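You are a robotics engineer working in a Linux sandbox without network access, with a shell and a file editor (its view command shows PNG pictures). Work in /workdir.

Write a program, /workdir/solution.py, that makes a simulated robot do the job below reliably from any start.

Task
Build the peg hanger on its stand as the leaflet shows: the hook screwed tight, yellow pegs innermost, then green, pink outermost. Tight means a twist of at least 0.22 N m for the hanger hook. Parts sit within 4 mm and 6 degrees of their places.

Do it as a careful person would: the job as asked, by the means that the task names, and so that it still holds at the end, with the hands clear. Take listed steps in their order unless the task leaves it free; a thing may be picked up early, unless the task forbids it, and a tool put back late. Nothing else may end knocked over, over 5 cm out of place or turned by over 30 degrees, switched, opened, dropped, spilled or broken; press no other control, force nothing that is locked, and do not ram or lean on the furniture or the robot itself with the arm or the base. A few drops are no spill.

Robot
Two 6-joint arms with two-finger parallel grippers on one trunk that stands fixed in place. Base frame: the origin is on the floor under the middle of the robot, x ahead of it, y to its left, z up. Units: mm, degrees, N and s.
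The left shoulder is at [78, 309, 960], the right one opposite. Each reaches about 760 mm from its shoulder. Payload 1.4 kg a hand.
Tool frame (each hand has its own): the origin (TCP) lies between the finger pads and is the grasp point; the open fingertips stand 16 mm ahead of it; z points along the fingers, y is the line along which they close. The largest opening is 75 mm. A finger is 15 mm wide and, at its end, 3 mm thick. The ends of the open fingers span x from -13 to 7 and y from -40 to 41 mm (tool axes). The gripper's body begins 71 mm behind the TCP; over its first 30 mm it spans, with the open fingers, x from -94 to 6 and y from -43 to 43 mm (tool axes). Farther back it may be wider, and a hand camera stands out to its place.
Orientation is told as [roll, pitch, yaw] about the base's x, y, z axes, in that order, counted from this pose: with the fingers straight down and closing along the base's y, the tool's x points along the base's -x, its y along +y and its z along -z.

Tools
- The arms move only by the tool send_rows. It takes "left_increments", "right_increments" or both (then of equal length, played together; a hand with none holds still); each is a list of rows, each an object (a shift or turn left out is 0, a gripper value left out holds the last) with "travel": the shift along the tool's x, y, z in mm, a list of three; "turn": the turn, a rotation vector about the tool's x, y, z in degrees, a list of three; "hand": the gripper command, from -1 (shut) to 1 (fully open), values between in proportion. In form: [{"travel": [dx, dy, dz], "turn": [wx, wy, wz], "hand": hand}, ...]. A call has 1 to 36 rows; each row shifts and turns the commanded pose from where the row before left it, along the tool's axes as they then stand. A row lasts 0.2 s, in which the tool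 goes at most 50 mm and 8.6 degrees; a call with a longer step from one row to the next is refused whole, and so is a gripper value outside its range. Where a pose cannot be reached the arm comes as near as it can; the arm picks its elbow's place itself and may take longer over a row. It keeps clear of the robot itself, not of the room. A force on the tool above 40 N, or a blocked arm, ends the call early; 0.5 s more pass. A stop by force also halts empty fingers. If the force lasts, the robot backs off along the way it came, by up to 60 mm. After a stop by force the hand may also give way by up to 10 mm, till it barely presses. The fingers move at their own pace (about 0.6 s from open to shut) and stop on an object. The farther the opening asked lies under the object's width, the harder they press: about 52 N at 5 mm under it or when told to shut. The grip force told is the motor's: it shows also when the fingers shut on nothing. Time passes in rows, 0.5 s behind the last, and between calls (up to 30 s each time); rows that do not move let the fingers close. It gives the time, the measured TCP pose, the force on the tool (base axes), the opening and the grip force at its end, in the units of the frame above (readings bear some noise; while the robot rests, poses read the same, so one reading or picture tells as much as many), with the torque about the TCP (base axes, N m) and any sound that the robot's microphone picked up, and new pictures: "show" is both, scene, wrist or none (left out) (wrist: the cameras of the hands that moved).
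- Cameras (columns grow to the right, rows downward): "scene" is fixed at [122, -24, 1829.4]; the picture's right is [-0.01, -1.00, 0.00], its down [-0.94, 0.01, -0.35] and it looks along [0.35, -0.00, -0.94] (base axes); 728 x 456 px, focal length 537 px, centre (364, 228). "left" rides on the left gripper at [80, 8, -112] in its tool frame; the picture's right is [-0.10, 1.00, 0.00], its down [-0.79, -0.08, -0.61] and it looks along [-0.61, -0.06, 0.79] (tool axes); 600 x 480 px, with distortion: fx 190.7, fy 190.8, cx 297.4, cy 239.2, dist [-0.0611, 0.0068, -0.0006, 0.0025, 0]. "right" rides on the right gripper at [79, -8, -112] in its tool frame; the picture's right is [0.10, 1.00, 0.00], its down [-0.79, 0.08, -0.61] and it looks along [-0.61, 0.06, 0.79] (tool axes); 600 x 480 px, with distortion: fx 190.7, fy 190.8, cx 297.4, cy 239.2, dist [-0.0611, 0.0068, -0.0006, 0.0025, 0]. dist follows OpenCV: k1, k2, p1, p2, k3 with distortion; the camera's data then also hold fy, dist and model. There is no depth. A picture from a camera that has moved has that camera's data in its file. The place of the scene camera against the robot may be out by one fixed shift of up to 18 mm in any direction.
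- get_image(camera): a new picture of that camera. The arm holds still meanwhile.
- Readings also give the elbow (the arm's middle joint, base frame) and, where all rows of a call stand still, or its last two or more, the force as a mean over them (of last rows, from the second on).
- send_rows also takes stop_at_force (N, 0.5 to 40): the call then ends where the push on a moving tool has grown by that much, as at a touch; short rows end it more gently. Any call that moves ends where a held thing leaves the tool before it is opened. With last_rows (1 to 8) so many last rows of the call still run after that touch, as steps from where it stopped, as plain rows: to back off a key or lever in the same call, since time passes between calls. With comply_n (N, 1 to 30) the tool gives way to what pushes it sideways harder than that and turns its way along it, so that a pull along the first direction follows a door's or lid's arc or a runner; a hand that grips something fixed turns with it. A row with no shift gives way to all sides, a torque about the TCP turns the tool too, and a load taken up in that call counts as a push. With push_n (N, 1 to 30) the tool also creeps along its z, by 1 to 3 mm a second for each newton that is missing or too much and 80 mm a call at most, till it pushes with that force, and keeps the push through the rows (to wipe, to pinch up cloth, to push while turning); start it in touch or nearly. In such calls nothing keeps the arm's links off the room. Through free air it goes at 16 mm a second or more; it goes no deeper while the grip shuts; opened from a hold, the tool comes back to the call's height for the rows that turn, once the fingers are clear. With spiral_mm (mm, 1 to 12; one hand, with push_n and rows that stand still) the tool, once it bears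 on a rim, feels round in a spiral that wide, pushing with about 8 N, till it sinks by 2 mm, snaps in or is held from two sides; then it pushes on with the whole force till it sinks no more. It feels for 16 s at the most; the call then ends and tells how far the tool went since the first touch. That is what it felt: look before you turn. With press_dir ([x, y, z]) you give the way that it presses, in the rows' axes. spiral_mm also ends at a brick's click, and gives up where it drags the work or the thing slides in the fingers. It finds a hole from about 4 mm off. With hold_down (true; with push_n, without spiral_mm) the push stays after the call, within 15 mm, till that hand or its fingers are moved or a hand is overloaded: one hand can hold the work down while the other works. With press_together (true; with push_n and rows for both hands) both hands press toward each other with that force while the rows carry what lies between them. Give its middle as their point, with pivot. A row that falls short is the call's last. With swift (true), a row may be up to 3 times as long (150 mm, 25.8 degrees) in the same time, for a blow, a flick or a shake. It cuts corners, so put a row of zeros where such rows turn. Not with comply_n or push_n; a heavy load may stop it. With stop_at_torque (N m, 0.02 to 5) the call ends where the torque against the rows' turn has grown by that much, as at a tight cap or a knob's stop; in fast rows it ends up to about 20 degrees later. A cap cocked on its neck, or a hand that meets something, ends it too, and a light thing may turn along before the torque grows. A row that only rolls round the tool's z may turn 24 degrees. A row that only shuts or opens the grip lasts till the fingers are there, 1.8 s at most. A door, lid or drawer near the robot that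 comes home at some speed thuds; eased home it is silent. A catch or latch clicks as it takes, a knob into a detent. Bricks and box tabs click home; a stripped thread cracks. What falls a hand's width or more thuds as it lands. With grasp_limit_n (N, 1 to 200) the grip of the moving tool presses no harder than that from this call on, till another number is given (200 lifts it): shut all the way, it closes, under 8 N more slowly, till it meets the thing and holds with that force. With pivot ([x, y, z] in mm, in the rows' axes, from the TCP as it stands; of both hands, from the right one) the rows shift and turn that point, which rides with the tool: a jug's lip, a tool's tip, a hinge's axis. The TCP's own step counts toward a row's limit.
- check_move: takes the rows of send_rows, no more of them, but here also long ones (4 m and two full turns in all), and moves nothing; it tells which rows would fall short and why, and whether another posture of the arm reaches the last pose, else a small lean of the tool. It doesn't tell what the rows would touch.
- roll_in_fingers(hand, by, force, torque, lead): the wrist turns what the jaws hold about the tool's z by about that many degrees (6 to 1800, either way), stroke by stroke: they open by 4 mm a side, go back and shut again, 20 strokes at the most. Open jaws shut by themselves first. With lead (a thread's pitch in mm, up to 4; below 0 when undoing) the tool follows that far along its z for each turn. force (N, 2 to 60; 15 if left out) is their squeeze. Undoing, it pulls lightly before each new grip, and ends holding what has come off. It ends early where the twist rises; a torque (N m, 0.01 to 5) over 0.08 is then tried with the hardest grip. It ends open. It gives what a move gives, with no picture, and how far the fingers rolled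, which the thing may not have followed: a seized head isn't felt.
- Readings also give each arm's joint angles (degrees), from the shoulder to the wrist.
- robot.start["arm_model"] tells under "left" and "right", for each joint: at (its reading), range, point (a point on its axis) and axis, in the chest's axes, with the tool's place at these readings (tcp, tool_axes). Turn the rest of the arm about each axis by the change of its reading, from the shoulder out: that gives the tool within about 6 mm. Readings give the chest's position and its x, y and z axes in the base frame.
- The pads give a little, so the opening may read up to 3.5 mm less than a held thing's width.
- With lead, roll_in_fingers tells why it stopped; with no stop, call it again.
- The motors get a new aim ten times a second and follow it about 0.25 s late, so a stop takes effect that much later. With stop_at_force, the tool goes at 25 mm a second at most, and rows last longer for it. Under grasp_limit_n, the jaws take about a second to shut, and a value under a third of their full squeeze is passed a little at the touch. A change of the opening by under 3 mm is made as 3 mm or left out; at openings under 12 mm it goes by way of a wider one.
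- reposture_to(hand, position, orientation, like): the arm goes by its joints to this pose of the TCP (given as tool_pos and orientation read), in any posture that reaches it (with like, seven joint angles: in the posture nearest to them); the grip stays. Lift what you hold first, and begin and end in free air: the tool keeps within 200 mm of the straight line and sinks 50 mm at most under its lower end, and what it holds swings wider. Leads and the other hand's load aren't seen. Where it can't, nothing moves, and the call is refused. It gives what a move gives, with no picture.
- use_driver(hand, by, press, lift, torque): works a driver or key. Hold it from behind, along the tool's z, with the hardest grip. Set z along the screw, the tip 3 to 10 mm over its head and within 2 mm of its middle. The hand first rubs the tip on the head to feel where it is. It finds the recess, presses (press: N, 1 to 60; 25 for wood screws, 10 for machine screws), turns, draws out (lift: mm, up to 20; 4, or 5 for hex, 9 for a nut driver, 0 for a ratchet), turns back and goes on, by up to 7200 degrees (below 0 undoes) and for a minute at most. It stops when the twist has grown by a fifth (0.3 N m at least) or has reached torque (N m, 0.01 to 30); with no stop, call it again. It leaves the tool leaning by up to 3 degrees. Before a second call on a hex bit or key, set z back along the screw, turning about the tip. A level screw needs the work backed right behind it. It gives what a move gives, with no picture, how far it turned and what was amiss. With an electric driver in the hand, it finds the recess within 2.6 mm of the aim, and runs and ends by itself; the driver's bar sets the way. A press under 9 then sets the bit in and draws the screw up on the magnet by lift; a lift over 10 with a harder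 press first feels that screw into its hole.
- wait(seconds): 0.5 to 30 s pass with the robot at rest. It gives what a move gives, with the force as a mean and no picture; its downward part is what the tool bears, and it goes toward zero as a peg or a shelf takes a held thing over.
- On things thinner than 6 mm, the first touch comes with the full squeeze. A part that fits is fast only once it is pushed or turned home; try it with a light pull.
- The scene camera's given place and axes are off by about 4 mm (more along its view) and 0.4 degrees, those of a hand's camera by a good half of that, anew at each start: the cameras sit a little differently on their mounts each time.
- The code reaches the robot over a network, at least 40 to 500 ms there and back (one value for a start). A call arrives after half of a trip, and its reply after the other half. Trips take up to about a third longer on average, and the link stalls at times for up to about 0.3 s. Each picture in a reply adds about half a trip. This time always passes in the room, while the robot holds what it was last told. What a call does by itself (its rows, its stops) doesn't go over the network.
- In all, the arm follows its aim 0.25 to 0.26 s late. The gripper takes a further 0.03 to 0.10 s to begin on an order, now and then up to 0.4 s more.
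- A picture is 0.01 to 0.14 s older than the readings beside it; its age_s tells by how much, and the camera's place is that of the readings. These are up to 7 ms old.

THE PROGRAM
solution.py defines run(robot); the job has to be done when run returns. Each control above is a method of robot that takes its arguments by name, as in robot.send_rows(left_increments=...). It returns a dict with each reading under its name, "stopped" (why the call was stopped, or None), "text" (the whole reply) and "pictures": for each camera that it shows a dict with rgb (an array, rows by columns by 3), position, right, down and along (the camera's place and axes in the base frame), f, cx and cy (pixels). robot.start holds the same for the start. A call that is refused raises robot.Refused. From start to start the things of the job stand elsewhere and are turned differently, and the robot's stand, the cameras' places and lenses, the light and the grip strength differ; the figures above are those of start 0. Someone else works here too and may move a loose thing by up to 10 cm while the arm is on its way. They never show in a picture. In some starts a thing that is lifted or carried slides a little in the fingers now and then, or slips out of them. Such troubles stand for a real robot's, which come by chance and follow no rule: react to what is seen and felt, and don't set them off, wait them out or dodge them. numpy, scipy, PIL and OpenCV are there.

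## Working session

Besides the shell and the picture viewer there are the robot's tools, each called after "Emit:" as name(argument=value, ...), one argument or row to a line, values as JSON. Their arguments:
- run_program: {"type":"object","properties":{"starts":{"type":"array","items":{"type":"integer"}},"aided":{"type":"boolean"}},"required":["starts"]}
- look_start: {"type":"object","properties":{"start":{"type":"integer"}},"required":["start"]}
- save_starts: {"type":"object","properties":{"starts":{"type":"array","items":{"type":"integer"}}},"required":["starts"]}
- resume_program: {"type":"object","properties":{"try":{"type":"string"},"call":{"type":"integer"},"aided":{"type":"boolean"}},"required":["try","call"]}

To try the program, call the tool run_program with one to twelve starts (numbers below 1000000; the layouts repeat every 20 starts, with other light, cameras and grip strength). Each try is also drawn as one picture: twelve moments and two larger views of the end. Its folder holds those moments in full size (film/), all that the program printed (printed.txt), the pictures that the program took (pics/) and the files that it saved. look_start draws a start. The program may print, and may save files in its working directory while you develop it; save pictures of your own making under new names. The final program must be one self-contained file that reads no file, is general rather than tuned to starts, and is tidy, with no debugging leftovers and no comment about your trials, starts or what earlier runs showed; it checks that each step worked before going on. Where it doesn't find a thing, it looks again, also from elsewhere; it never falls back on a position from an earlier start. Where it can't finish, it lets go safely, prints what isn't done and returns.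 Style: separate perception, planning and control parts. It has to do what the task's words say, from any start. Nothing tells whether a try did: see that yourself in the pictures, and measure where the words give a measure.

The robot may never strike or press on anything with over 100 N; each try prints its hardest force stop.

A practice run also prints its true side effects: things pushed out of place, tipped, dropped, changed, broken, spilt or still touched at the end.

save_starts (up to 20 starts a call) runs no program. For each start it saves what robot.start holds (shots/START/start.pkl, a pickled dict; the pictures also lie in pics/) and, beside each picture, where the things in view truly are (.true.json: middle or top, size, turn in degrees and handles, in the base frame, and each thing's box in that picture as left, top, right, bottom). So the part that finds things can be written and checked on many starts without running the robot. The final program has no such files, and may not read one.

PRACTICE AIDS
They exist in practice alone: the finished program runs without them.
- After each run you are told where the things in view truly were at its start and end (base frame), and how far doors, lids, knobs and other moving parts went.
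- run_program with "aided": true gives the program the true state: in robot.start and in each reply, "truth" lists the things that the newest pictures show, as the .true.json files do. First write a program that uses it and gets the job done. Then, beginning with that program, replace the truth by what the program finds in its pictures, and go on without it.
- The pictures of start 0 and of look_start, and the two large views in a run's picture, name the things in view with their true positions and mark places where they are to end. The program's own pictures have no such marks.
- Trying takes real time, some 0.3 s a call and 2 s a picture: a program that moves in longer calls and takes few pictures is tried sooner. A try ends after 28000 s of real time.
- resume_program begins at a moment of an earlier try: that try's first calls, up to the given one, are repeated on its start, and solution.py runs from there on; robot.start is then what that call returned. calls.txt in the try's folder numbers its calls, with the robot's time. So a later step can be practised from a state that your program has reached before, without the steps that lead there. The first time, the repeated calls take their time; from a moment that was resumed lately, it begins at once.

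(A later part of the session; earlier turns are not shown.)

```bash
cd /workdir && cat src/d_world.py
```

```text
# How far a thing may have shifted: by a knock, by a slip in the fingers, or by a turn between the pads.
KNOCK, SLIP, PIVOT = spread(3.5, 4), (3.5, 1, 3.5, 2.5, 9, 2.5), (0.7, 0.3, 0.7, 1, 8, 1)
# How far a thing may be from resting flat: where it was set out, or where it fell.
FLAT, PROPPED = spread(0.5, 0.3), np.array([0.5, 0.5, 12, 10, 10, 0.3])


class Belief:
    """A Kalman filter over the robot's calibration and the poses of all things."""

    def __init__(self):
        self.mean, self.covariance, self.used = np.zeros(300), np.zeros((300, 300)), 0

    def add(self, sigma, mean=0.0):
        block = slice(self.used, self.used + len(sigma))
        self.used, self.mean[block] = block.stop, mean
        self.loosen(block, sigma)
        return block

    def rows(self, block, matrix):
        """A Jacobian that is this matrix on the block and zero elsewhere."""
        jacobian = np.zeros((len(matrix), len(self.mean)))
        jacobian[:, block] = matrix
        return jacobian

    def spread_of(self, jacobian):
        return jacobian @ self.covariance @ jacobian.T

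    def loosen(self, block, sigma):
        self.covariance[block, block] += np.diag(np.square(sigma))

    def redefine(self, block, jacobian, sigma):
        """Makes the block's error a function of all errors, plus fresh noise."""
        own, cross = self.spread_of(jacobian), jacobian @ self.covariance
        self.covariance[block], self.covariance[:, block] = cross, cross.T
        self.covariance[block, block] = own
        self.loosen(block, sigma)

    def update(self, jacobian, surprise, noise):
        cross = self.covariance @ jacobian.T
        gain = cross @ np.linalg.inv(jacobian @ cross + noise)
        self.mean += gain @ surprise
        self.covariance -= gain @ cross.T
        self.covariance = (self.covariance + self.covariance.T) / 2


def told_pose(readings, side):
    rotation = Rotation.from_euler("xyz", readings[side + "_orientation"], degrees=True).as_matrix()
    return pose(rotation @ np.diag([-1.0, 1, -1]), readings[side + "_tool_pos"])


class Limb:
    """Where one arm truly is, given what its motors read.

    The joints' zero errors mainly turn the tool: for a hand that reaches down, a shift makes up for the rest.
    """
    REACHING_DOWN = np.array([0.0, 45, 85, 50, 90, 0])
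    PLAY = np.array([0.14, 0.09, 0.06, 0.12, 0.16, 0.12])
    MASSES = np.array([1.2, 1.0, 0.5, 0.8])
    CARRIED_BY = np.triu(np.ones((4, 4)))[[0, 0, 1, 2, 3, 3]]

    def __init__(self, side, start, belief):
        self.side, self.belief = side, belief
        self.linkage = Linkage(start["arm_model"][side], np.array(start["chest position"]))
        self.mount = inverse(told_pose(start, side)) @ View(side, start["pictures"][side]).told
        self.offsets, self.shift = belief.add([1.5, 1.2, 1.2, 4, 2, 4]), belief.add(np.zeros(3))
        belief.redefine(self.shift, belief.rows(self.offsets, -self.linkage.jacobian(self.REACHING_DOWN)[:3]), [4] * 3)
        self.sag = belief.add([0, 0.05, 0.08, 0.25, 0.5, 0.8], [0, 0.02, 0.06, 0.28, 0.68, 1.5])
        self.footing = belief.add([1.5, 1.5, 1.5, 0.6, 0.8, 0])
        self.mount_error = belief.add(spread(1.5, 0.3))
        self.play = belief.add(self.PLAY)
        self.joints, self.opening = self.linkage.backward(told_pose(start, side)), 75.0

    def note(self, joints):
        """Takes new motor angles; the play in the joints is then another."""
        travel = np.abs(joints - self.joints).max()
        if travel > 0.12:
            self.belief.mean[self.play] *= 0.4
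            self.belief.redefine(self.play, self.belief.rows(self.play, 0.4 * np.eye(6)), 0.92 * self.PLAY)
            self.belief.loosen(self.offsets, [0.004 * np.sqrt(travel)] * 6)
        self.joints = joints

    def gravity(self, joints):
        """The torque of the arm's own weight about each joint, N m."""
        tool, points, axes = self.linkage.chain(joints)
        centres = np.array([points[1:3].mean(0), points[2:4].mean(0), points[4], apply(tool, np.array([-35, 0, -90]))])
        moments = np.cross(centres[None] - points[:, None], -0.0098 * Z) @ axes[..., None]
        return (moments[..., 0] * self.MASSES * self.CARRIED_BY).sum(1)

    def shifting(self, joints):
        """The changes of the angles that shift the tool by a millimetre along each axis."""
        return np.linalg.solve(self.linkage.jacobian(self.linkage.within(joints, 2)), np.eye(6, 3))

    def bend(self, joints):
        """By how much the links stand off the motors' angles."""
        mean = self.belief.mean
        return mean[self.offsets] + mean[self.sag] * self.gravity(joints) + self.shifting(joints) @ mean[self.shift]

    def base(self):
        foot = pose(position=self.linkage.base)
        return nudge(foot, self.belief.mean[self.footing]) @ inverse(foot)

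    def chain(self, joints):
        tool, points, _ = self.linkage.chain(joints + self.bend(joints))
        base = self.base()
        return base @ tool, apply(base, points)

    def tool(self):
        """The tool's pose now and its Jacobian on the belief."""
        angles = self.joints + self.bend(self.joints) + self.belief.mean[self.play]
        tool, slopes, rows = self.base() @ self.linkage.forward(angles), self.linkage.jacobian(angles), self.belief.rows
        return tool, (rows(self.offsets, slopes) + rows(self.play, slopes)
                      + rows(self.sag, slopes * self.gravity(self.joints))
                      + rows(self.shift, slopes @ self.shifting(self.joints))
                      + rows(self.footing, carried(tool[:3, 3] - self.linkage.base)))

    def attached(self, place, block):
        """Pose and Jacobian of something fixed to the tool, whose own error is in this block."""
        tool, jacobian = self.tool()
        place = tool @ nudge(place, self.belief.mean[block])
        return place, carried(place[:3, 3] - tool[:3, 3]) @ jacobian + self.belief.rows(block, turned(tool))

    def rough_joints(self, tools):
        """About the motor angles for many tool poses; the elbow is told as straight as it may have to be."""
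        tools = inverse(self.base()) @ tools
        elbow = self.linkage.backward(tools)[..., 2]
        tools[..., :3, 3] -= self.belief.mean[self.shift]
        joints = self.linkage.backward(tools) - self.belief.mean[self.offsets]
        joints[..., 2] = np.minimum(elbow, joints[..., 2] - 0.7 * (elbow - joints[..., 2]))
        return joints

    def joints_for(self, tool):
        """The motor angles that truly put the tool there."""
        angles = joints = self.linkage.backward(inverse(self.base()) @ tool)
        for share in (0.7, 0.8, 1, 1, 1):
            joints = joints + share * (angles - self.bend(joints) - joints)
        return joints

    def bodies(self, joints=None, opening=None):
        tool, points = self.chain(self.joints if joints is None else joints)
        hand = gripper(self.opening if opening is None else opening)
        return [(body, tool @ place) for body, place in hand] + links(points)


@dataclass(eq=False)
class Thing:
    """One real thing; its place is in its holder's tool frame while it is held.  Home: seen to be right in its seat."""
    part: Part
    colour: str
    block: slice
    place: np.ndarray = None
    holder: Limb = None
    seat: "Seat" = None
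    home: bool = False
    loose: bool = True

    def __str__(self):
        return f"{self.colour} {self.part.name}"


@dataclass(eq=False)
class Seat:
    """A place for a part on another thing: its poses there, how deep it goes in, its leading point,
    how far aside it may seem when it is in, and how far it has to be screwed on before it stays."""
    base: Thing
    poses: list
    depth: float
    tip: np.ndarray
    doubt: float = 4.0
    screw: float = 0.0


class World:
    """What is known of the robot and the things on the table."""

    def __init__(self, start):
        self.belief = Belief()
        self.limbs = {side: Limb(side, start, self.belief) for side in ("left", "right")}
        self.scene_error = self.belief.add(spread(11, 0.4))
        self.things = []

    def new(self, part, colour, loose=True):
        self.things.append(Thing(part, colour, self.belief.add(np.zeros(6)), loose=loose))
        return self.things[-1]

    def known(self, *left_out):
        return [thing for thing in self.things if thing.place is not None and thing not in left_out]

    def locate(self, thing):
        if thing.holder:
            return thing.holder.attached(thing.place, thing.block)
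        return nudge(thing.place, self.belief.mean[thing.block]), self.belief.rows(thing.block, np.eye(6))

    def pose(self, thing):
        return self.locate(thing)[0] if thing.holder else nudge(thing.place, self.belief.mean[thing.block])

    def grip(self, thing):
        """A held thing's pose in the tool frame."""
        return nudge(thing.place, self.belief.mean[thing.block])

    def put(self, thing, place, sigma, like=None, holder=None):
        """Sets a thing's pose, as uncertain as the given (pose, Jacobian) that it hangs on, and sigma more."""
        jacobian = np.zeros((6, len(self.belief.mean)))
        if like:
            jacobian = carried(place[:3, 3] - like[0][:3, 3]) @ like[1]
        if holder:
            tool, of_tool = holder.tool()
            jacobian = turned(tool).T @ (jacobian - carried(place[:3, 3] - tool[:3, 3]) @ of_tool)
            place = inverse(tool) @ place
        thing.place, thing.holder, thing.seat, thing.home, self.belief.mean[thing.block] = place, holder, None, False, 0
        self.belief.redefine(thing.block, jacobian, sigma)

    def held_by(self, limb):
        return next((thing for thing in self.things if thing.holder is limb), None)

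    def view(self, camera, picture):
        view = View(camera, picture)
        if camera in self.limbs:
            limb = self.limbs[camera]
            limb.note(limb.linkage.backward(view.told @ inverse(limb.mount)))
        return view

    def camera(self, view):
        if view.camera in self.limbs:
            limb = self.limbs[view.camera]
            return limb.attached(limb.mount, limb.mount_error)
        return nudge(view.told, self.belief.mean[self.scene_error]), self.belief.rows(self.scene_error, np.eye(6))

    def matcher(self, view, thing):
        view.pose = self.camera(view)[0]
        screens = [(other.part.body, self.pose(other), -0.15) for other in self.known(thing)]
        for side, limb in self.limbs.items():
            bodies = limb.bodies()
            screens += [(*body, 1.5) for body in bodies[:3]] if side == view.camera else [(*body, 6) for body in bodies]
        alike = [(other.part.body, self.pose(other), 2) for other in self.known(thing) if other.colour == thing.colour]
        return Matcher(view, thing.part, thing.colour, screens, alike)

    def relation(self, view, thing):
        """A thing's pose, and the Jacobian of its twist as the camera would see it."""
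        (place, of_thing), (camera, of_camera) = self.locate(thing), self.camera(view)
        return place, of_thing - carried(place[:3, 3] - camera[:3, 3]) @ of_camera

    def mishap(self, thing, sigma):
        """The covariance of a shift of a thing at rest or, along the tool's axes, of a held one between the pads."""
        if not thing.holder:
            return np.diag(np.square(sigma))
        tool = thing.holder.tool()[0]
        root = carried(self.pose(thing)[:3, 3] - apply(tool, 10 * Z)) @ turned(tool) * sigma
        return root @ root.T

    def measure(self, view, thing, shift=None):
        """Updates the belief by the thing's look in a picture.  True: seen; False: not there; None: no telling.

        With a shift that it may have had, the thing is sought that far; else it counts only where it was expected.
        """
        place, jacobian = self.relation(view, thing)
        expected, matcher = self.belief.spread_of(jacobian), self.matcher(view, thing)
        if not view.shows(apply(place, thing.part.body.core)).any():
            return None
        fit = matcher.fit(place, 2 * expected + np.diag(spread(0.5, 0.5) ** 2))
        for reach, doubtful in ((0.3, 0.75), (1, 0.68), (1, 0.6), (4, GOOD_FIT)) if shift is not None else ():
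            if fit and fit.quality < doubtful:
                wide = matcher.fit(place, 2 * expected + reach * self.mishap(thing, shift))
                fit = wide if wide and wide.beats(fit, 0.02 + 0.03 * reach) else fit
        if shift is not None and fit and not (thing.holder or thing.seat):
            fit = matcher.unmistaken(fit)
        TRACE(view, thing, fit, place, expected)
        if fit is None or fit.quality < (0.8 if thing.holder else 0.9 if matcher.pale and fit.evidence > 150 else 1) * GOOD_FIT:
            missing = fit and fit.seen > 0.45 and (fit.quality < 0.35 or not thing.seat)
            return False if missing and shift is not None else None
        return self.absorb(view, thing, fit, shift)

    def absorb(self, view, thing, fit, shift=KNOCK):
        """Takes in a fit; one far off what was expected means that the thing, or else the hand, has shifted."""
        place, jacobian = self.relation(view, thing)
        moved = between(place, fit.pose)
        surprise = moved + fit.pull
        if surprise @ np.linalg.solve(self.belief.spread_of(jacobian) + fit.covariance, surprise) > (18 if shift is None else 25):
            if shift is None or thing.home and fit.evidence < 60:
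                return None
            if thing.holder:
                axes = turned(thing.holder.tool()[0])
                self.belief.covariance[thing.block, thing.block] += axes.T @ self.mishap(thing, shift) @ axes
            elif norm(moved[3:]) > 90:
                self.put(thing, fit.pose, spread(10, 5))
                return self.absorb(view, thing, fit)
            elif thing.loose:
                self.jostle(thing, spread(norm(moved[:3]) + 0.5, norm(moved[3:]) + 0.5))
                if thing.seat and thing.seat.base.seat:
                    self.jostle(thing.seat.base, spread(0.3, 2))
            if view.camera in self.limbs and not (thing.holder or view.placed):
                self.belief.loosen(self.limbs[view.camera].play, 3 * Limb.PLAY)
        self.belief.update(jacobian, surprise, fit.covariance)
        view.placed |= not thing.holder
        return True

    def discover(self, view, things, rests, slack=FLAT, support=None):
        """Hunts a picture for things of one kind that have no known place, on the table or on top of another thing."""
        missing, area = [thing for thing in things if thing.place is None], TABLE_AREA
        if not missing:
            return
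        if support:
            corners = apply(self.pose(support), support.part.body.corners)
            area = np.array([corners.min(0), corners.max(0)])[:, :2]
            rests = [shifted(rest, (corners[:, 2].max() - TABLE) * Z) for rest in rests]
        part, colour = missing[0].part, missing[0].colour
        claimed = [(other.part.body, self.pose(other), 8 if other.part is LEAFLET else 4) for other in self.known()
                   if other.colour == colour or other.part is LEAFLET]
        for fit in self.matcher(view, missing[0]).hunt(rests, 0.7 * slack, claimed, area, 6 + 3 * len(missing)):
            place = laid(rests, fit.pose, view.pose[:3, 3])
            shown = fit.quality > GOOD_FIT + 0.05 and fit.seen > (0.25 if part is LEAFLET else 0.5)
            if missing and shown and self.vacant(part, place):
                thing = missing.pop(0)
                self.put(thing, place, RESTING * spread(30, 30) + slack)
                self.absorb(view, thing, fit)

    def square_up(self, view, stand):
        """Finds how the stand's tenon is turned, which only a close picture tells."""
        (place, jacobian), matcher = self.locate(stand), Matcher(view, TENON, stand.colour, [])
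        view.pose, jacobian[5] = self.camera(view)[0], 0
        place = max((place @ at(yaw=yaw) for yaw in range(-45, 45, 2)), key=matcher.contrast)
        self.put(stand, place, (0, 0, 0, 0, 0, 4), (place, jacobian))

    def misfit(self, thing, seat):
        """How far the thing is from its place at the seat's mouth, and the Jacobian of that."""
        (place, of_thing), (base, of_base) = self.locate(thing), self.locate(seat.base)
        point, home = (apply(frame, seat.tip + seat.depth * Z) for frame in (place, base @ seat.poses[0]))
        return point - home, (carried(point - place[:3, 3]) @ of_thing - carried(home - base[:3, 3]) @ of_base)[:3]

    def judge(self, thing):
        """Notes whether a thing sits in its seat, straight and all the way down."""
        miss = self.misfit(thing, thing.seat)[0]
        tilt = lean(inverse(self.pose(thing.seat.base)) @ self.pose(thing))
        thing.home = norm(miss[:2]) < thing.seat.doubt and miss[2] < 4.5 and tilt < 8
        LOG("JUDGE", thing, miss, tilt, thing.home)
        if thing.home:
            self.tie(thing, thing.seat, 1.2)

    def tie(self, thing, seat, lift):
        """Takes in that a thing is in this seat, if perhaps so far up in it: each of the two then tells of the other."""
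        miss, jacobian = self.misfit(thing, seat)
        self.belief.update(jacobian, -miss, np.diag([0.6, 0.6, lift]) ** 2)

    def occupant(self, seat):
        return next((thing for thing in self.things if thing.seat is seat), None)

    def filled(self, seat):
        return any(thing.seat is seat and thing.home for thing in self.things)

    def stack(self, thing):
        """A thing and all that sits on it."""
        return [thing] + [rider for other in self.things if other.seat and other.seat.base is thing for rider in self.stack(other)]

    def forget(self, thing):
        for rider in self.stack(thing):
            rider.place = rider.seat = rider.holder = None

    def expect(self, view, things, seat):
        """Looks whether one of these things whose place is unknown is in this seat."""
        thing = next((thing for thing in things if thing.place is None), None)
        if thing is None or seat.base.place is None or self.occupant(seat):
            return
        for local in seat.poses[::3]:
            self.put(thing, self.pose(seat.base) @ local, (1.2, 1.2, 0.6, 1.5, 1.5, 3), self.locate(seat.base))
            if self.measure(view, thing):
                thing.seat = seat
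                return self.judge(thing)
            self.forget(thing)

    def read_holes(self, view, seats, pegs):
        """Looks which of the pegs, listed by colour, is in each of these seats."""
        for seat in (seat for seat in seats if seat.base.place is not None):
            view.pose = self.camera(view)[0]
            head = view.cells(apply(self.pose(seat.base) @ seat.poses[0], PEG.body.core * (1, 1, 0)))
            colour = max(PEG_COLOURS, key=lambda name: view.colours[name][head].mean())
            if view.colours[colour][head].mean() > 0.4:
                self.expect(view, pegs[colour], seat)

    def jostle(self, thing, sigma, pivot=np.zeros(3)):
        """Notes that a thing may have shifted, with all that sits on it, about this point of it."""
        pivot = apply(self.pose(thing), pivot)
        slopes = sum(self.belief.rows(rider.block, carried(self.pose(rider)[:3, 3] - pivot).T) for rider in self.stack(thing))
        self.belief.covariance += slopes.T @ np.diag(np.square(sigma)) @ slopes

    def swing(self, thing, angle):
        """Notes that a thing was turned about its upright axis, with all that sits on it."""
        centre = self.pose(thing)[:3, 3]
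        for rider in self.stack(thing):
            self.belief.mean[rider.block] += between(self.pose(rider), swung(self.pose(rider), centre, angle))
        self.jostle(thing, (0, 0, 0, 0, 0, 0.4 * angle))

    def vacant(self, part, place):
        core = apply(place, part.body.core)
        return all((other.part.body.distance(apply(inverse(self.pose(other)), core)) < 0).mean() < 0.2
                   for other in self.known())


def laid(rests, place, eye):
    """The nearest way of resting on the table, slid along the line of sight."""
    rest = max(rests, key=lambda rest: rest[2, :3] @ place[2, :3])
    ray = place[:3, 3] - eye
    spot = place[:3, 3] + ray * (TABLE + rest[2, 3] - place[2, 3]) / ray[2]
    return pose(rot(yaw_of(place @ inverse(rest)) * Z) @ rest[:3, :3], spot)


def TRACE(*arguments):
    pass
```

```bash
cd /workdir && cat src/e_planning.py src/f_control.py | cut -c1-200 | head -400
```

```text
# ======================================================================================
# Planning
# ======================================================================================

FULL_OPENING = 75.0
JOINT_MARGIN = 3.5


@dataclass(eq=False)
class Grasp:
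    """The tool's pose in a part's frame, the part's width there, and how good a hold that is.

    The plain grasps are a thinner set for searches over many places.
    """
    tool: np.ndarray
    width: float
    worth: float
    plain: bool = False

    @property
    def opening(self):
        return min(FULL_OPENING, self.width + (20 if self.width > 30 else 13))


def pinches(point, width, worth, bites, yaws, plain=True, tilts=range(-180, 180, 5)):
    """Grasps that close on a point across the part's z; a bite is how far the tips reach past it."""
    return [Grasp(at(*point, yaw + half) @ pose(rot((180 - tilt) * Y)) @ at(1 + 0.15 * (bite - 4), 0, bite - 16),
                  width, worth + 0.06 * bite, plain and tilt % 10 in (0, 4) and bite == bites[0])
            for yaw, half, tilt, bite in itertools.product(yaws, (0, 180), tilts, bites)]


def dipped(grasp, depth):
    """The grasp moved along the part's z until the fingertips reach so far below its origin."""
    tips = apply(grasp.tool, np.array([(x, 0, z) for x, z, _ in FINGER_TIP[:2]]))
    return Grasp(shifted(grasp.tool, (-depth - tips[:, 2].min()) * Z), grasp.width, grasp.worth, grasp.plain)


def eye_grasps(tilts):
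    """Grasps across the hook's eye and on its faces."""
    return pinches((0, 0, HOOK_EYE), 44, 1, (12,), [90], tilts=tilts) + pinches((0, 0, HOOK_EYE - 2), 7.5, 1, (16,), [0], tilts=tilts)


def part_grasps():
    hub = [grasp for yaw in (0, 90) for x in (-14, 0, 14)
           for grasp in pinches(rot(yaw * Z) @ (x, 0, 18), 52, 1 - abs(x) / 30, (10,), [yaw], x == 0)]
    hub += pinches((0, 0, STUD_TOP - 9), 9.4, -1, (8,), range(0, 180, 30))
    hub += pinches((0, 0, STUD_TOP - 4), 9.4, -1.5, (4, 7), range(0, 180, 10), tilts=range(54, 72, 2))
    arm = [grasp for x in (-64, -57, -50, -43) for grasp in pinches((x, 0, -4), 19.7, 1, (7, 4, 11), [0], x == -57)]
    arm += pinches((RINGS[0], 0, -4), 29.8, 0.2, (7, 9), [0])
    arm += pinches((RINGS[0], 0, -4), 29.8, -0.1, (7, 9), (-20, -10, 10, 20), tilts=range(-40, 41, 5))
    hook = eye_grasps(range(-60, 61, 5)) + pinches((0, 0, HOOK_EYE), 44, 0, (3,), [90], tilts=range(-110, 111, 5))
    hook += [grasp for x in both(18) for grasp in pinches((x, 0, HOOK_EYE + 4), 7.5, -1, (6,), [0], tilts=(60, 64))]
    hook += [grasp for skew in (-30, -15, 15, 30) for grasp in
             pinches((0, 0, HOOK_EYE + 2), 45.3 - abs(skew) / 12, -1 - abs(skew) / 20, (4 + abs(skew) / 3,), [90 + skew], tilts=(60, 64))]
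    peg = [dipped(grasp, depth) for yaw in range(0, 180, 15) for depth in (8, 7)
           for grasp in pinches((0, 0, 0), 22.2, depth / 4 - 1, (5,), [yaw], yaw % 30 == 0 and depth == 8, range(-110, 111, 5))]
    return {HUB: hub, ARM: arm, HOOK: hook, PEG: peg}


def round_spans(z, width):
    return [(z * Z, rot(yaw * Z) @ X, width) for yaw in range(0, 180, 15)]


GRASPS, TURNING_GRASPS = part_grasps(), eye_grasps([50])
# Where the fingers can close on a part however it lies: a point, the direction across and the width there.
SPANS = {HUB: [(14 * Z, across, 52) for across in (X, Y)],
         ARM: [((x, 0, -4.6), Y, 19.7 if x < RINGS[0] else 29.8) for x in (-52, *RINGS)]
         + [((x, 0, -4.6), Z, ARM_THICK) for x in (-45, 0, 40)],
         HOOK: round_spans(2.4, 52) + [(HOOK_EYE * Z, X, 44), (HOOK_EYE * Z, Y, 7.5)],
         PEG: round_spans(-1, 22.2) + round_spans(-6, 22.2) + [(-74 * Z, X, 8), (-74 * Z, Y, 11)]}


def scoops(part, place):
    """Grasps from above for a part that lies anyhow, with the fingertips just clear of what it lies on."""
    floor = max(TABLE, apply(place, part.body.corners)[:, 2].min())
    for (point, across, width), side, tilt in itertools.product(SPANS[part], (-1, 1), range(-48, 49, 12)):
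        y = side * place[:3, :3] @ across
        if abs(y[2]) < (0.45 if across is Z else 0.3):
            z = rot(tilt * y) @ unit(y[2] * y - Z)
            tool = pose(np.c_[np.cross(y, z), y, z], apply(place, np.array(point))) @ at(1, 0, -9)
            lift = max(0, floor + 2.5 - TABLE - headroom(tool, width + 20))
            if lift < 7:
                yield Grasp(inverse(place) @ shifted(tool, lift * Z), width, -lift / 10 - 2 * abs(y[2]))


class Obstacles:
    """The table and everything on it, as a cloud of points."""

    def __init__(self, world, bodies=()):
        things = [thing for thing in world.known() if not thing.holder]
        clouds = [apply(world.pose(thing), thing.part.body.cloud) for thing in things]
        clouds += [apply(place, body.corners) for body, place in bodies]
        self.owners = np.repeat([id(thing) for thing in things] + [0] * len(bodies), [len(cloud) for cloud in clouds])
        self.cloud = np.vstack(clouds)
        self.tree = cKDTree(self.cloud)
        self.slabs = [(thing.part.body, inverse(world.pose(thing))) for thing in things if thing.part in (RACK, LEAFLET)]

    def clearance(self, bodies, horizon=25.0, but=None):
        corners = np.vstack([apply(place, body.corners) for body, place in bodies])
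        least = min(horizon, corners[:, 2].min() - TABLE, *(body.distance(apply(back, corners)).min() for body, back in self.slabs))
        for body, place in bodies:
            near = np.array(self.tree.query_ball_point(apply(place, body.centre), body.radius + max(least, 0)), int)
            near = near[self.owners[near] != id(but)]
            if len(near):
                least = min(least, body.distance(apply(inverse(place), self.cloud[near])).min())
        return least

    def elbow_room(self, tool, opening, depth, but, least):
        """A score for the space round the gripper there and on its ways in and out."""
        shifts = [0 * Z, 0.6 * way_in(tool)] + [share * way_out(depth, tool) for share in (0.5, 1)]
        bodies = [hand_at(shifted(tool, shift), opening) for shift in shifts]
        fingers = self.clearance([body for hand in bodies for body in hand[:2]], 5, but)
        if fingers < least:
            return -np.inf
        rest = self.clearance([body for hand in bodies for body in hand[2:]], 15, but)
        return -np.inf if rest < 5 else (fingers - 5) / 3 + (rest - 15) / 15


def hand_at(tool, opening):
    return [(body, tool @ place) for body, place in gripper(opening)]


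@functools.cache
def fits(part, grasp):
    """Whether the fingers can shut on the part there, even if a little off, without meeting it elsewhere first."""
    cloud = apply(inverse(grasp.tool), part.body.cloud)
    cloud = np.vstack([cloud + (x, 0, -1.5) for x in both(2.5)])
    gaps = [body.distance(apply(inverse(place), cloud)).min() for body, place in gripper(grasp.width + 2)]
    return min(gaps[:2]) > 0 and min(gaps[2:]) > 3


def way_in(tools):
    """The shift to where an empty hand waits before a grasp and after it: upward and toward the wrist."""
    return 40 * unit(Z - tools[..., :3, 2])


def way_out(depths, tools):
    """The shift that lifts a part straight out of a seat so deep, or off the table."""
    depths = np.asarray(depths, float)[..., None]
    return np.where(depths > 0, (depths + 18) * Z, 1.2 * way_in(tools))


def ease(limb, tools, depths):
    """A score for working at these tool poses; minus infinity where the arm cannot."""
    scores, tilt = np.full(tools.shape[:-2], -np.inf, np.float32), np.arccos(np.clip(-tools[..., 2, 2], -1, 1)) / RAD
    down = tilt < 85
    low, high = tools[down], tools[down]
    high[:, :3, 3] += way_out(np.broadcast_to(depths, down.shape)[down], low)
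    joints = np.array([limb.rough_joints(low), limb.rough_joints(high)])
    room = limb.linkage.room(joints).min(0) - JOINT_MARGIN
    stretch = np.maximum(Linkage.STRAIGHT_ELBOW + 12 - joints[..., 2].min(0), 0)
    scores[down] = np.where(room > 0, np.minimum(room, 20) / 25 - np.maximum(tilt[down] - 35, 0) / 40 - stretch / 5, -np.inf)
    return scores


def headroom(tools, opening=0.0):
    """How far the gripper stays above the table at these poses."""
    corners = [(x, y, z) for x, z, thick in FINGER_TIP[:2] for y in both(opening / 2 + thick)] + [(102, y, -102) for y in both(25)]
    return (tools[..., 2, :3] @ np.transpose(corners)).min(-1) + tools[..., 2, 3] - TABLE


def free_turn(limb, tool, centre):
    """How many degrees the arm can swing the tool clockwise round an upright axis."""
    room = limb.linkage.room(limb.rough_joints(np.array([swung(tool, centre, -angle) for angle in range(130)])))
    return int(np.cumprod(room > 2).sum())


def lookout(limb, point, heading, tilt):
    """A tool pose at this point and heading, tilted about as asked, that the arm can take."""
    tilts = sorted(range(0, 75, 5), key=lambda other: abs(other - tilt))
    tools = at(*point, heading) @ np.array([pose(rot((180 - other) * Y)) for other in tilts])
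    return tools[np.minimum(limb.linkage.room(limb.rough_joints(tools)), 2 * JOINT_MARGIN).argmax()]


@dataclass
class Station:
    """A pose that a part has or may get: on the table, or in a seat."""
    seat: Seat
    pose: np.ndarray
    thing: Thing = None

    @property
    def depth(self):
        return self.seat.depth if self.seat else 0


@dataclass
class Carry:
    """One pick and place: which hand takes which thing how, and where it brings it."""
    thing: Thing
    limb: Limb
    grasp: Grasp
    goal: Station
    score: float


class Planner:
    LEG_COST, FAIR = 4.5, -3.3

    def __init__(self, world):
        self.world = world

    def stations(self, seat):
        return [Station(seat, self.world.pose(seat.base) @ local) for local in seat.poses]

    @staticmethod
    def table_stations(part, obstacles, rests, step, turn, most=None):
        """Ways to lay the part on free places of the table."""
        grid = np.stack(np.meshgrid(*map(np.arange, *TABLE_AREA, (40, step)), [TABLE]), -1).reshape(-1, 3)
        stations = []
        for base in (base for rest in rests for base in part.stances(rest, turn)):
            points = apply(base, part.body.core[:25]) + grid[:, None]
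            gaps = obstacles.tree.query(points, distance_upper_bound=50)[0].min(1)
            inside = ((points[..., :2] > TABLE_AREA[0] + 20) & (points[..., :2] < TABLE_AREA[1] - 150)).all((1, 2))
            stations += [Station(None, shifted(base, spot)) for spot in grid[(gaps > 40) & inside]]
        return [stations[index] for index in RANDOM.permutation(len(stations))[:most]]

    def resting_place(self, limb, thing):
        """A tool pose that lets a held thing down on the table, far from all else and about as it will lie."""
        obstacles, grip, options = Obstacles(self.world), self.world.grip(thing), []
        corners = np.vstack([apply(place, body.corners) for body, place in gripper(limb.opening) + [(thing.part.body, grip)]])
        for x, y, tilt in itertools.product(range(400, 640, 40), range(-480, 481, 40), range(-30, 51, 10)):
            tool = at(x, y, 0, np.arctan2(y - limb.linkage.base[1], x - limb.linkage.base[0]) / RAD) @ pose(rot((180 - tilt) * Y))
            tool[2, 3] = TABLE + 3 - apply(tool, corners)[:, 2].min()
            gap = obstacles.tree.query(apply(tool, corners[::9]), distance_upper_bound=90)[0].min()
            flat = max(rest[2, :3] @ (tool @ grip)[2, :3] for rest in thing.part.rests)
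            options.append((ease(limb, tool[None], 0)[0] + min(gap, 90) / 20 + 4 * flat, tool))
        return max(options, key=lambda option: option[0])[1]

    def plan(self, things, seat, stopovers=(), grip=None):
        """The first carry on the best way to bring one of the things to the seat, or None.

        It tries a single carry, then ways by the stopovers or the table, then ways that turn the thing over.
        """
        part, obstacles, goals = things[0].part, Obstacles(self.world), self.stations(seat)
        plain = [grasp for grasp in GRASPS[part] if grasp.plain]
        best = self.search(obstacles, things, goals, [], [] if grip else GRASPS[part], grip)
        if best is None or best.score < self.FAIR:
            stops = [station for other in stopovers for station in self.stations(other)]
            stops = stops or self.table_stations(part, obstacles, part.rests[:1], 40, 15)
            other = self.search(obstacles, things, goals, stops, plain, grip)
            best = max(filter(None, (best, other)), key=lambda carry: carry.score, default=None)
        if best is None:
            stops = [station for other in stopovers for station in self.stations(other)]
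            stops += self.table_stations(part, obstacles, part.rests, 80, 30, 1500)
            lying = part.rests + [self.world.pose(thing) for thing in things if not (thing.seat or thing.holder)]
            best = self.search(obstacles, things, goals, stops, plain + [grasp for place in lying for grasp in scoops(part, place)], grip)
        return best

    def search(self, obstacles, things, goals, stops, grasps, grip):
        """Finds the best chain of carries; the room for the gripper is checked only along chains that look best."""
        starts = [Station(thing.seat, self.world.pose(thing), thing) for thing in things]
        stations, grasps, part = starts + goals + stops, grasps + [grip] * bool(grip), things[0].part
        tools = np.array([station.pose for station in stations])[:, None] @ np.array([grasp.tool for grasp in grasps])
        depths = np.array([station.depth for station in stations])[:, None]
        holds = list(itertools.product(self.world.limbs.values(), grasps))
        scores = np.hstack([ease(limb, tools, depths) for limb in self.world.limbs.values()])
        gaps = np.array([-3 if grasp is grip else 1.2 for grasp in grasps])
        scores[np.tile(headroom(tools) < gaps, 2)] = -np.inf
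        for index, goal in enumerate(goals, len(starts)):
            if goal.seat.screw:
                screwed = swung(tools[index], goal.pose[:3, 3], -goal.seat.screw)
                scores[index] += np.hstack([ease(limb, screwed, goal.depth) for limb in self.world.limbs.values()])
                scores[index, [grasp.worth < 0 for _, grasp in holds]] = -np.inf
        if grip:
            held = np.array([grasp is grip and limb is things[0].holder for limb, grasp in holds])
            scores[0], scores[:, [grasp is grip for _, grasp in holds] & ~held] = np.where(held, 0, -np.inf), -np.inf
        usable = np.flatnonzero(np.isfinite(scores).sum(0) > 1)
        scores, holds = scores[:, usable], [holds[index] for index in usable]
        worths = np.array([grasp.worth - self.LEG_COST for _, grasp in holds], np.float32)
        best, checked = None, {(0, hold) for hold in range(len(holds)) if grip}
        for trial in range(900 if holds else 0):
            hope, chain = best_chain(scores, worths, len(starts), len(goals), 4 if stops else 1)
            if hope <= (best.score + 0.003 * trial if best else -np.inf):
                break
            for index, hold in set(chain) - checked:
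                station, grasp = stations[index], holds[hold][1]
                tool = station.pose @ grasp.tool
                if grasp is not grip and not fits(part, grasp):
                    scores[:, hold] = -np.inf
                    break
                room = obstacles.elbow_room(tool, grasp.opening, station.depth, station.thing,
                                            -3 if grasp is grip and not station.seat else 1.2)
                scores[index, hold] += room
                if index >= len(starts) + len(goals) and room < -0.5:
                    scores[index] -= 0.1
                checked.add((index, hold))
            score = sum(scores[index, hold] + worths[hold] / 2 for index, hold in chain)
            if score > (best.score if best else -np.inf):
                best = Carry(stations[chain[0][0]].thing, *holds[chain[0][1]], stations[chain[1][0]], score)
        return best

    def route(self, limb, target, opening=None):
        """Joint waypoints from where the arm is to the target that keep clear of everything."""
        held = self.world.held_by(limb)
        other = next(other for other in self.world.limbs.values() if other is not limb)
        obstacles, start = Obstacles(self.world, other.bodies()), limb.joints

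        def clearance(joints):
            bodies = limb.bodies(joints, opening)
            if held:
                bodies.append((held.part.body, limb.chain(joints)[0] @ self.world.grip(held)))
            return obstacles.clearance(bodies)

        ends = [(limb.chain(joints)[0][:3, 3], clearance(joints)) for joints in (start, target)]

        def shortfall(waypoints, enough):
            worst = 0
            for joints in RANDOM.permutation(spaced(limb.linkage, [start] + waypoints, 10, 5)):
                position = limb.linkage.forward(joints + limb.bend(joints))[:3, 3]
                wanted = min([22] + [gap - 3 + 0.25 * norm(position - end) for end, gap in ends])
                worst = max(worst, wanted - clearance(joints))
                if worst >= enough:
                    break
            return worst

        best, least = None, np.inf
        for waypoints in self.detours(limb, start, target):
            short = shortfall(waypoints, least)
            if short < least:
                best, least = waypoints, short
            if least <= 0:
                break
        return best if least < 12 else None

    @staticmethod
    def detours(limb, start, target):
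        """Ways from start to target: straight, then ever higher and nearer to the arm's base, then with sidesteps."""
        linkage = limb.linkage

        def over(joints, rise, back, aside=0):
            tool = shifted(linkage.forward(joints), aside)
            inward = unit((linkage.base - tool[:3, 3]) * (1, 1, 0))
            for more in (0, 30, 60, 100):
                tip = rot(0.2 * more * np.cross(Z, inward))
                via = linkage.backward(pose(tip @ tool[:3, :3], tool[:3, 3] + rise * Z + (back + more / 3) * inward))
                if linkage.room(via) > 2:
                    break
            return linkage.within(via, 2)

        yield [target]
        for rise, back in ((30, 0), (70, 0), (30, 80), (110, 0), (70, 80), (160, 40), (20, 160), (110, 160)):
            first, last = over(start, rise, back), over(target, rise, back)
            yield from ([first, target], [last, target], [first, last, target])
            if back:
                yield [over(start, rise, 0), first, last, over(target, rise, 0), target]
        for _ in range(80):
            (leave, arrive), rise, back = RANDOM.normal(size=(2, 3)) * (35, 35, 0), RANDOM.uniform(30, 160), RANDOM.uniform(0, 100)
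            yield [over(start, 0, 0, leave), over(start, rise, back, leave), over(target, rise, back, arrive),
                   over(target, 15, 0, arrive), target]


def spaced(linkage, waypoints, step, turn):
    """Joint angles along the waypoints, so close that the tool moves about a step or a turn between them."""
    path = []
    for start, end in zip(waypoints, waypoints[1:]):
        twists = np.array([linkage.jacobian(start + share * (end - start)) @ (end - start) for share in (0, 0.5, 1)])
        count = int(max(norm(twists[:, :3]).max() / step, norm(twists[:, 3:]).max() / turn)) + 1
        path += list(np.linspace(start, end, count + 1)[1:])
    return path


def best_chain(scores, worths, starts, goals, legs):
    """The best score, and its pairs of station and hold, on the way from a start to a goal in so many legs at most.

    The rows of scores are the starts, then the goals, then stops on the way; its columns are the holds.
    """
    value, arrivals, departures = np.full(len(scores), -np.inf, np.float32), [], []
    for _ in range(legs):
        value[:starts], value[starts:starts + goals] = -np.inf, 0
        arriving = scores + value[:, None]
        leaving = scores + (arriving.max(0) + worths)
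        value = leaving.max(1)
        arrivals.insert(0, arriving)
        departures.insert(0, leaving)
    station, chain = value[:starts].argmax(), []
    for arriving, leaving in zip(arrivals, departures):
        hold = leaving[station].argmax()
        chain.append((station, hold))
        station = arriving[:, hold].argmax()
        chain.append((station, hold))
        if station < starts + goals:
            break
    return value[:starts].max(), chain


# ======================================================================================
# Control
# ======================================================================================

class Setback(Exception):
    """A step did not work; the job looks again and tries anew."""


class Resistance(Setback):
    """A turn has met with the torque at which it was to stop."""
```

```bash
cd /workdir && cat src/f_control.py
```

```text
# ======================================================================================
# Control
# ======================================================================================

class Setback(Exception):
    """A step did not work; the job looks again and tries anew."""


class Resistance(Setback):
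    """A turn has met with the torque at which it was to stop."""


class Hand:
    """Drives one soft arm.  Its joints stick, so fine moves carry a small tremor that dies away."""
    STIFFNESS = np.array([80, 80, 80, 10, 10, 10]) * RAD
    FRICTION = np.array([0.25, 0.2, 0.25, 0.42, 0.55, 0.38])
    FRICTION_PER_LOAD = np.array([0, 0.09, 0.06, 0.25, 0.2, 0])
    TREMOR_SIGNS = np.array([1, 1, -1, -1, -1, 1])

    def __init__(self, robot, world, side):
        self.robot, self.world, self.side = robot, world, side
        self.limb = world.limbs[side]
        self.linkage = self.limb.linkage
        self.aim, self.target = told_pose(robot.start, side), self.limb.joints
        self.reply, self.refuge, self.misses, self.adrift = robot.start, None, np.zeros((0, 6)), True

    def take(self, reply):
        self.reply = reply
        NOTE(self, reply)
        for side, limb in self.world.limbs.items():
            limb.note(limb.linkage.backward(told_pose(reply, side)))
            limb.opening = reply[side + "_gripper_width"]
        if reply["stopped"]:
            self.aim, self.target, self.adrift = told_pose(reply, self.side), self.limb.joints, True
            raise (Resistance if "torque grew" in reply["stopped"] else Setback)(reply["stopped"])
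        if "out of reach" in reply["text"]:
            self.anchor()
            raise Setback("the arm fell short")

    def anchor(self):
        """Makes the robot's commanded pose known: the rows only add to it, and a stop sets it adrift."""
        self.aim, self.target, self.adrift = told_pose(self.reply, self.side), self.limb.joints, False
        self.take(self.robot.reposture_to(hand=self.side, position=self.reply[self.side + "_tool_pos"],
                                          orientation=self.reply[self.side + "_orientation"],
                                          like=self.reply[self.side + "_joint angles"]))

    def send(self, path, opening=None, **options):
        """Commands these joint angles, one after the other."""
        rows = []
        for joints in path:
            limits = self.linkage.limits
            goal = self.linkage.forward(np.clip(joints, limits[:, 0] + (1, 1, -3, 1, 1, 1), limits[:, 1] - 1))
            goal = shifted(goal, self.trim(goal[:3, 3]))
            start, twist = self.aim, between(self.aim, goal)
            count = int(max(norm(twist[:3]) / 48, norm(twist[3:]) / 8.3)) + 1
            for share in np.arange(1, count + 1) / count:
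                ahead = nudge(start, share * twist)
                step = between(np.eye(4), inverse(self.aim) @ ahead)
                rows.append({"travel": step[:3].tolist(), "turn": step[3:].tolist()})
                self.aim = ahead
        if opening is not None:
            rows[0]["hand"] = 2 * opening / FULL_OPENING - 1
        for first in range(0, len(rows), 36):
            self.take(self.robot.send_rows(**{self.side + "_increments": rows[first:first + 36]}, **options))

    def trembling(self, path, calming=10, strength=1.6):
        """The path with a tremor on it, which fades while the arm stays at its end."""
        sizes = np.r_[np.full(len(path), strength), np.linspace(strength, 0.55, calming), 0]
        path = list(path) + [path[-1]] * (calming + 1)
        tremor = self.TREMOR_SIGNS * (self.FRICTION + self.FRICTION_PER_LOAD * np.abs(self.limb.gravity(self.target)))
        return [joints + tremor * size * (-1) ** row for row, (joints, size) in enumerate(zip(path, sizes))]

    def tool(self):
        return self.limb.tool()[0]

    def sweep(self, waypoints, opening=None):
        """A quick move through free air that ends slowly."""
        if self.adrift:
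            self.anchor()
        path = spaced(self.linkage, [self.target] + waypoints, 30, 7)
        quick, slow = path[:-1], spaced(self.linkage, ([self.target] + path)[-2:], 6, 2)
        self.target = waypoints[-1]
        self.send(quick + self.trembling(slow, 7), opening)
        miss = self.correct()
        if norm(miss[:3]) > 15 or norm(miss[3:]) > 3:
            self.misses, self.adrift = self.misses[1:], True
            raise Setback("the arm did not get there")

    def correct(self):
        """At rest in free air: gives the twist that is missing to the target, and allows for it from now on."""
        tool = self.linkage.forward(self.limb.joints)
        miss, trim = between(tool, self.linkage.forward(self.target)), self.trim(tool[:3, 3])
        LOG("  miss", self.side, miss, trim, self.target)
        self.misses = np.vstack([np.r_[tool[:3, 3], np.clip(miss[:3] + trim, -8, 8)], self.misses])
        return miss

    def trim(self, position):
        """The shift of the command that makes up for the misses noted lately near this position."""
        weights = 0.75 ** np.arange(len(self.misses)) * np.exp(-0.5 * (norm(self.misses[:, :3] - position) / 70) ** 2)
        return weights @ self.misses[:, 3:] / (weights.sum() + 0.9)

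    def line(self, goal, step, wobble):
        start = self.limb.chain(self.target)[0]
        twist = between(start, goal)
        count = int(1.3 * max(norm(twist[:3]), 2 * norm(twist[3:])) / step) + 1
        tools = [shifted(nudge(start, twist * np.sin(row / count * np.pi / 2)), wobble * np.sqrt(row / count) * rot(50 * row * Z) @ X)
                 for row in range(1, count)]
        return [self.limb.joints_for(tool) for tool in tools + [goal]]

    def glide(self, goal, step=4.0, force=0.0, calming=10, wobble=0.0):
        """A straight move that ends slowly; it may spiral round its line and may end pressing down with a force."""
        path = self.line(goal, step, wobble)
        if self.linkage.room(path[-1]) < min(-1, self.linkage.room(self.target) - 1):
            raise Setback("the arm does not reach that far")
        self.target = path[-1]
        self.send(self.trembling(path + [self.pressing(self.target, force)] * bool(force), calming))

    def turn(self, centre, angle, force, stop_at_torque=None):
        """Swings the tool round an upright axis while it presses down; with no torque to stop at, it trembles."""
        start, count = self.limb.chain(self.target)[0], int(abs(angle) / 3) + 1
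        path = [self.limb.joints_for(swung(start, centre, angle * (row + 1) / count)) for row in range(count)]
        self.target, path = path[-1], [self.pressing(joints, force) for joints in path]
        if stop_at_torque:
            self.send(path, stop_at_torque=stop_at_torque)
        else:
            self.send(self.trembling(path, 7))

    def pressing(self, joints, force):
        """The command, a little past these angles, at which the tool bears down with this force."""
        return joints - self.linkage.jacobian(joints)[2] * force / RAD / 1000 / self.STIFFNESS

    def settle(self, goal, across, upright, point=None, tries=3):
        """Brings the tool, or a point that it carries, to rest at the goal in free air."""
        point = goal[:3, 3] if point is None else point
        for _ in range(tries):
            self.glide(goal, 8)
            miss = carried(point - goal[:3, 3]) @ self.correct()
            if norm(miss[:2]) < across and abs(miss[2]) < upright:
                return

    def withdraw(self):
        """Goes straight back to where the hand was last in free air."""
        self.glide(self.limb.chain(self.linkage.within(self.refuge, 1))[0], 7, calming=3)
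        self.refuge = None

    def relax(self):
        """Takes all load off the arm where it stands."""
        self.target = self.limb.joints
        self.send(self.trembling([self.target], 4, 0.9))

    def fingers(self, opening):
        self.send([self.target] * 5, opening)

    def grasp(self, width):
        """Shuts the fingers and tells whether they hold something so wide."""
        self.fingers(0)
        LOG("shut", self.limb.opening, width)
        return -4 < self.limb.opening - width < 2.5

    def view(self):
        return self.world.view(self.side, self.robot.get_image(camera=self.side)["pictures"][self.side])


def LOG(*arguments):
    pass


def NOTE(*arguments):
    pass
```

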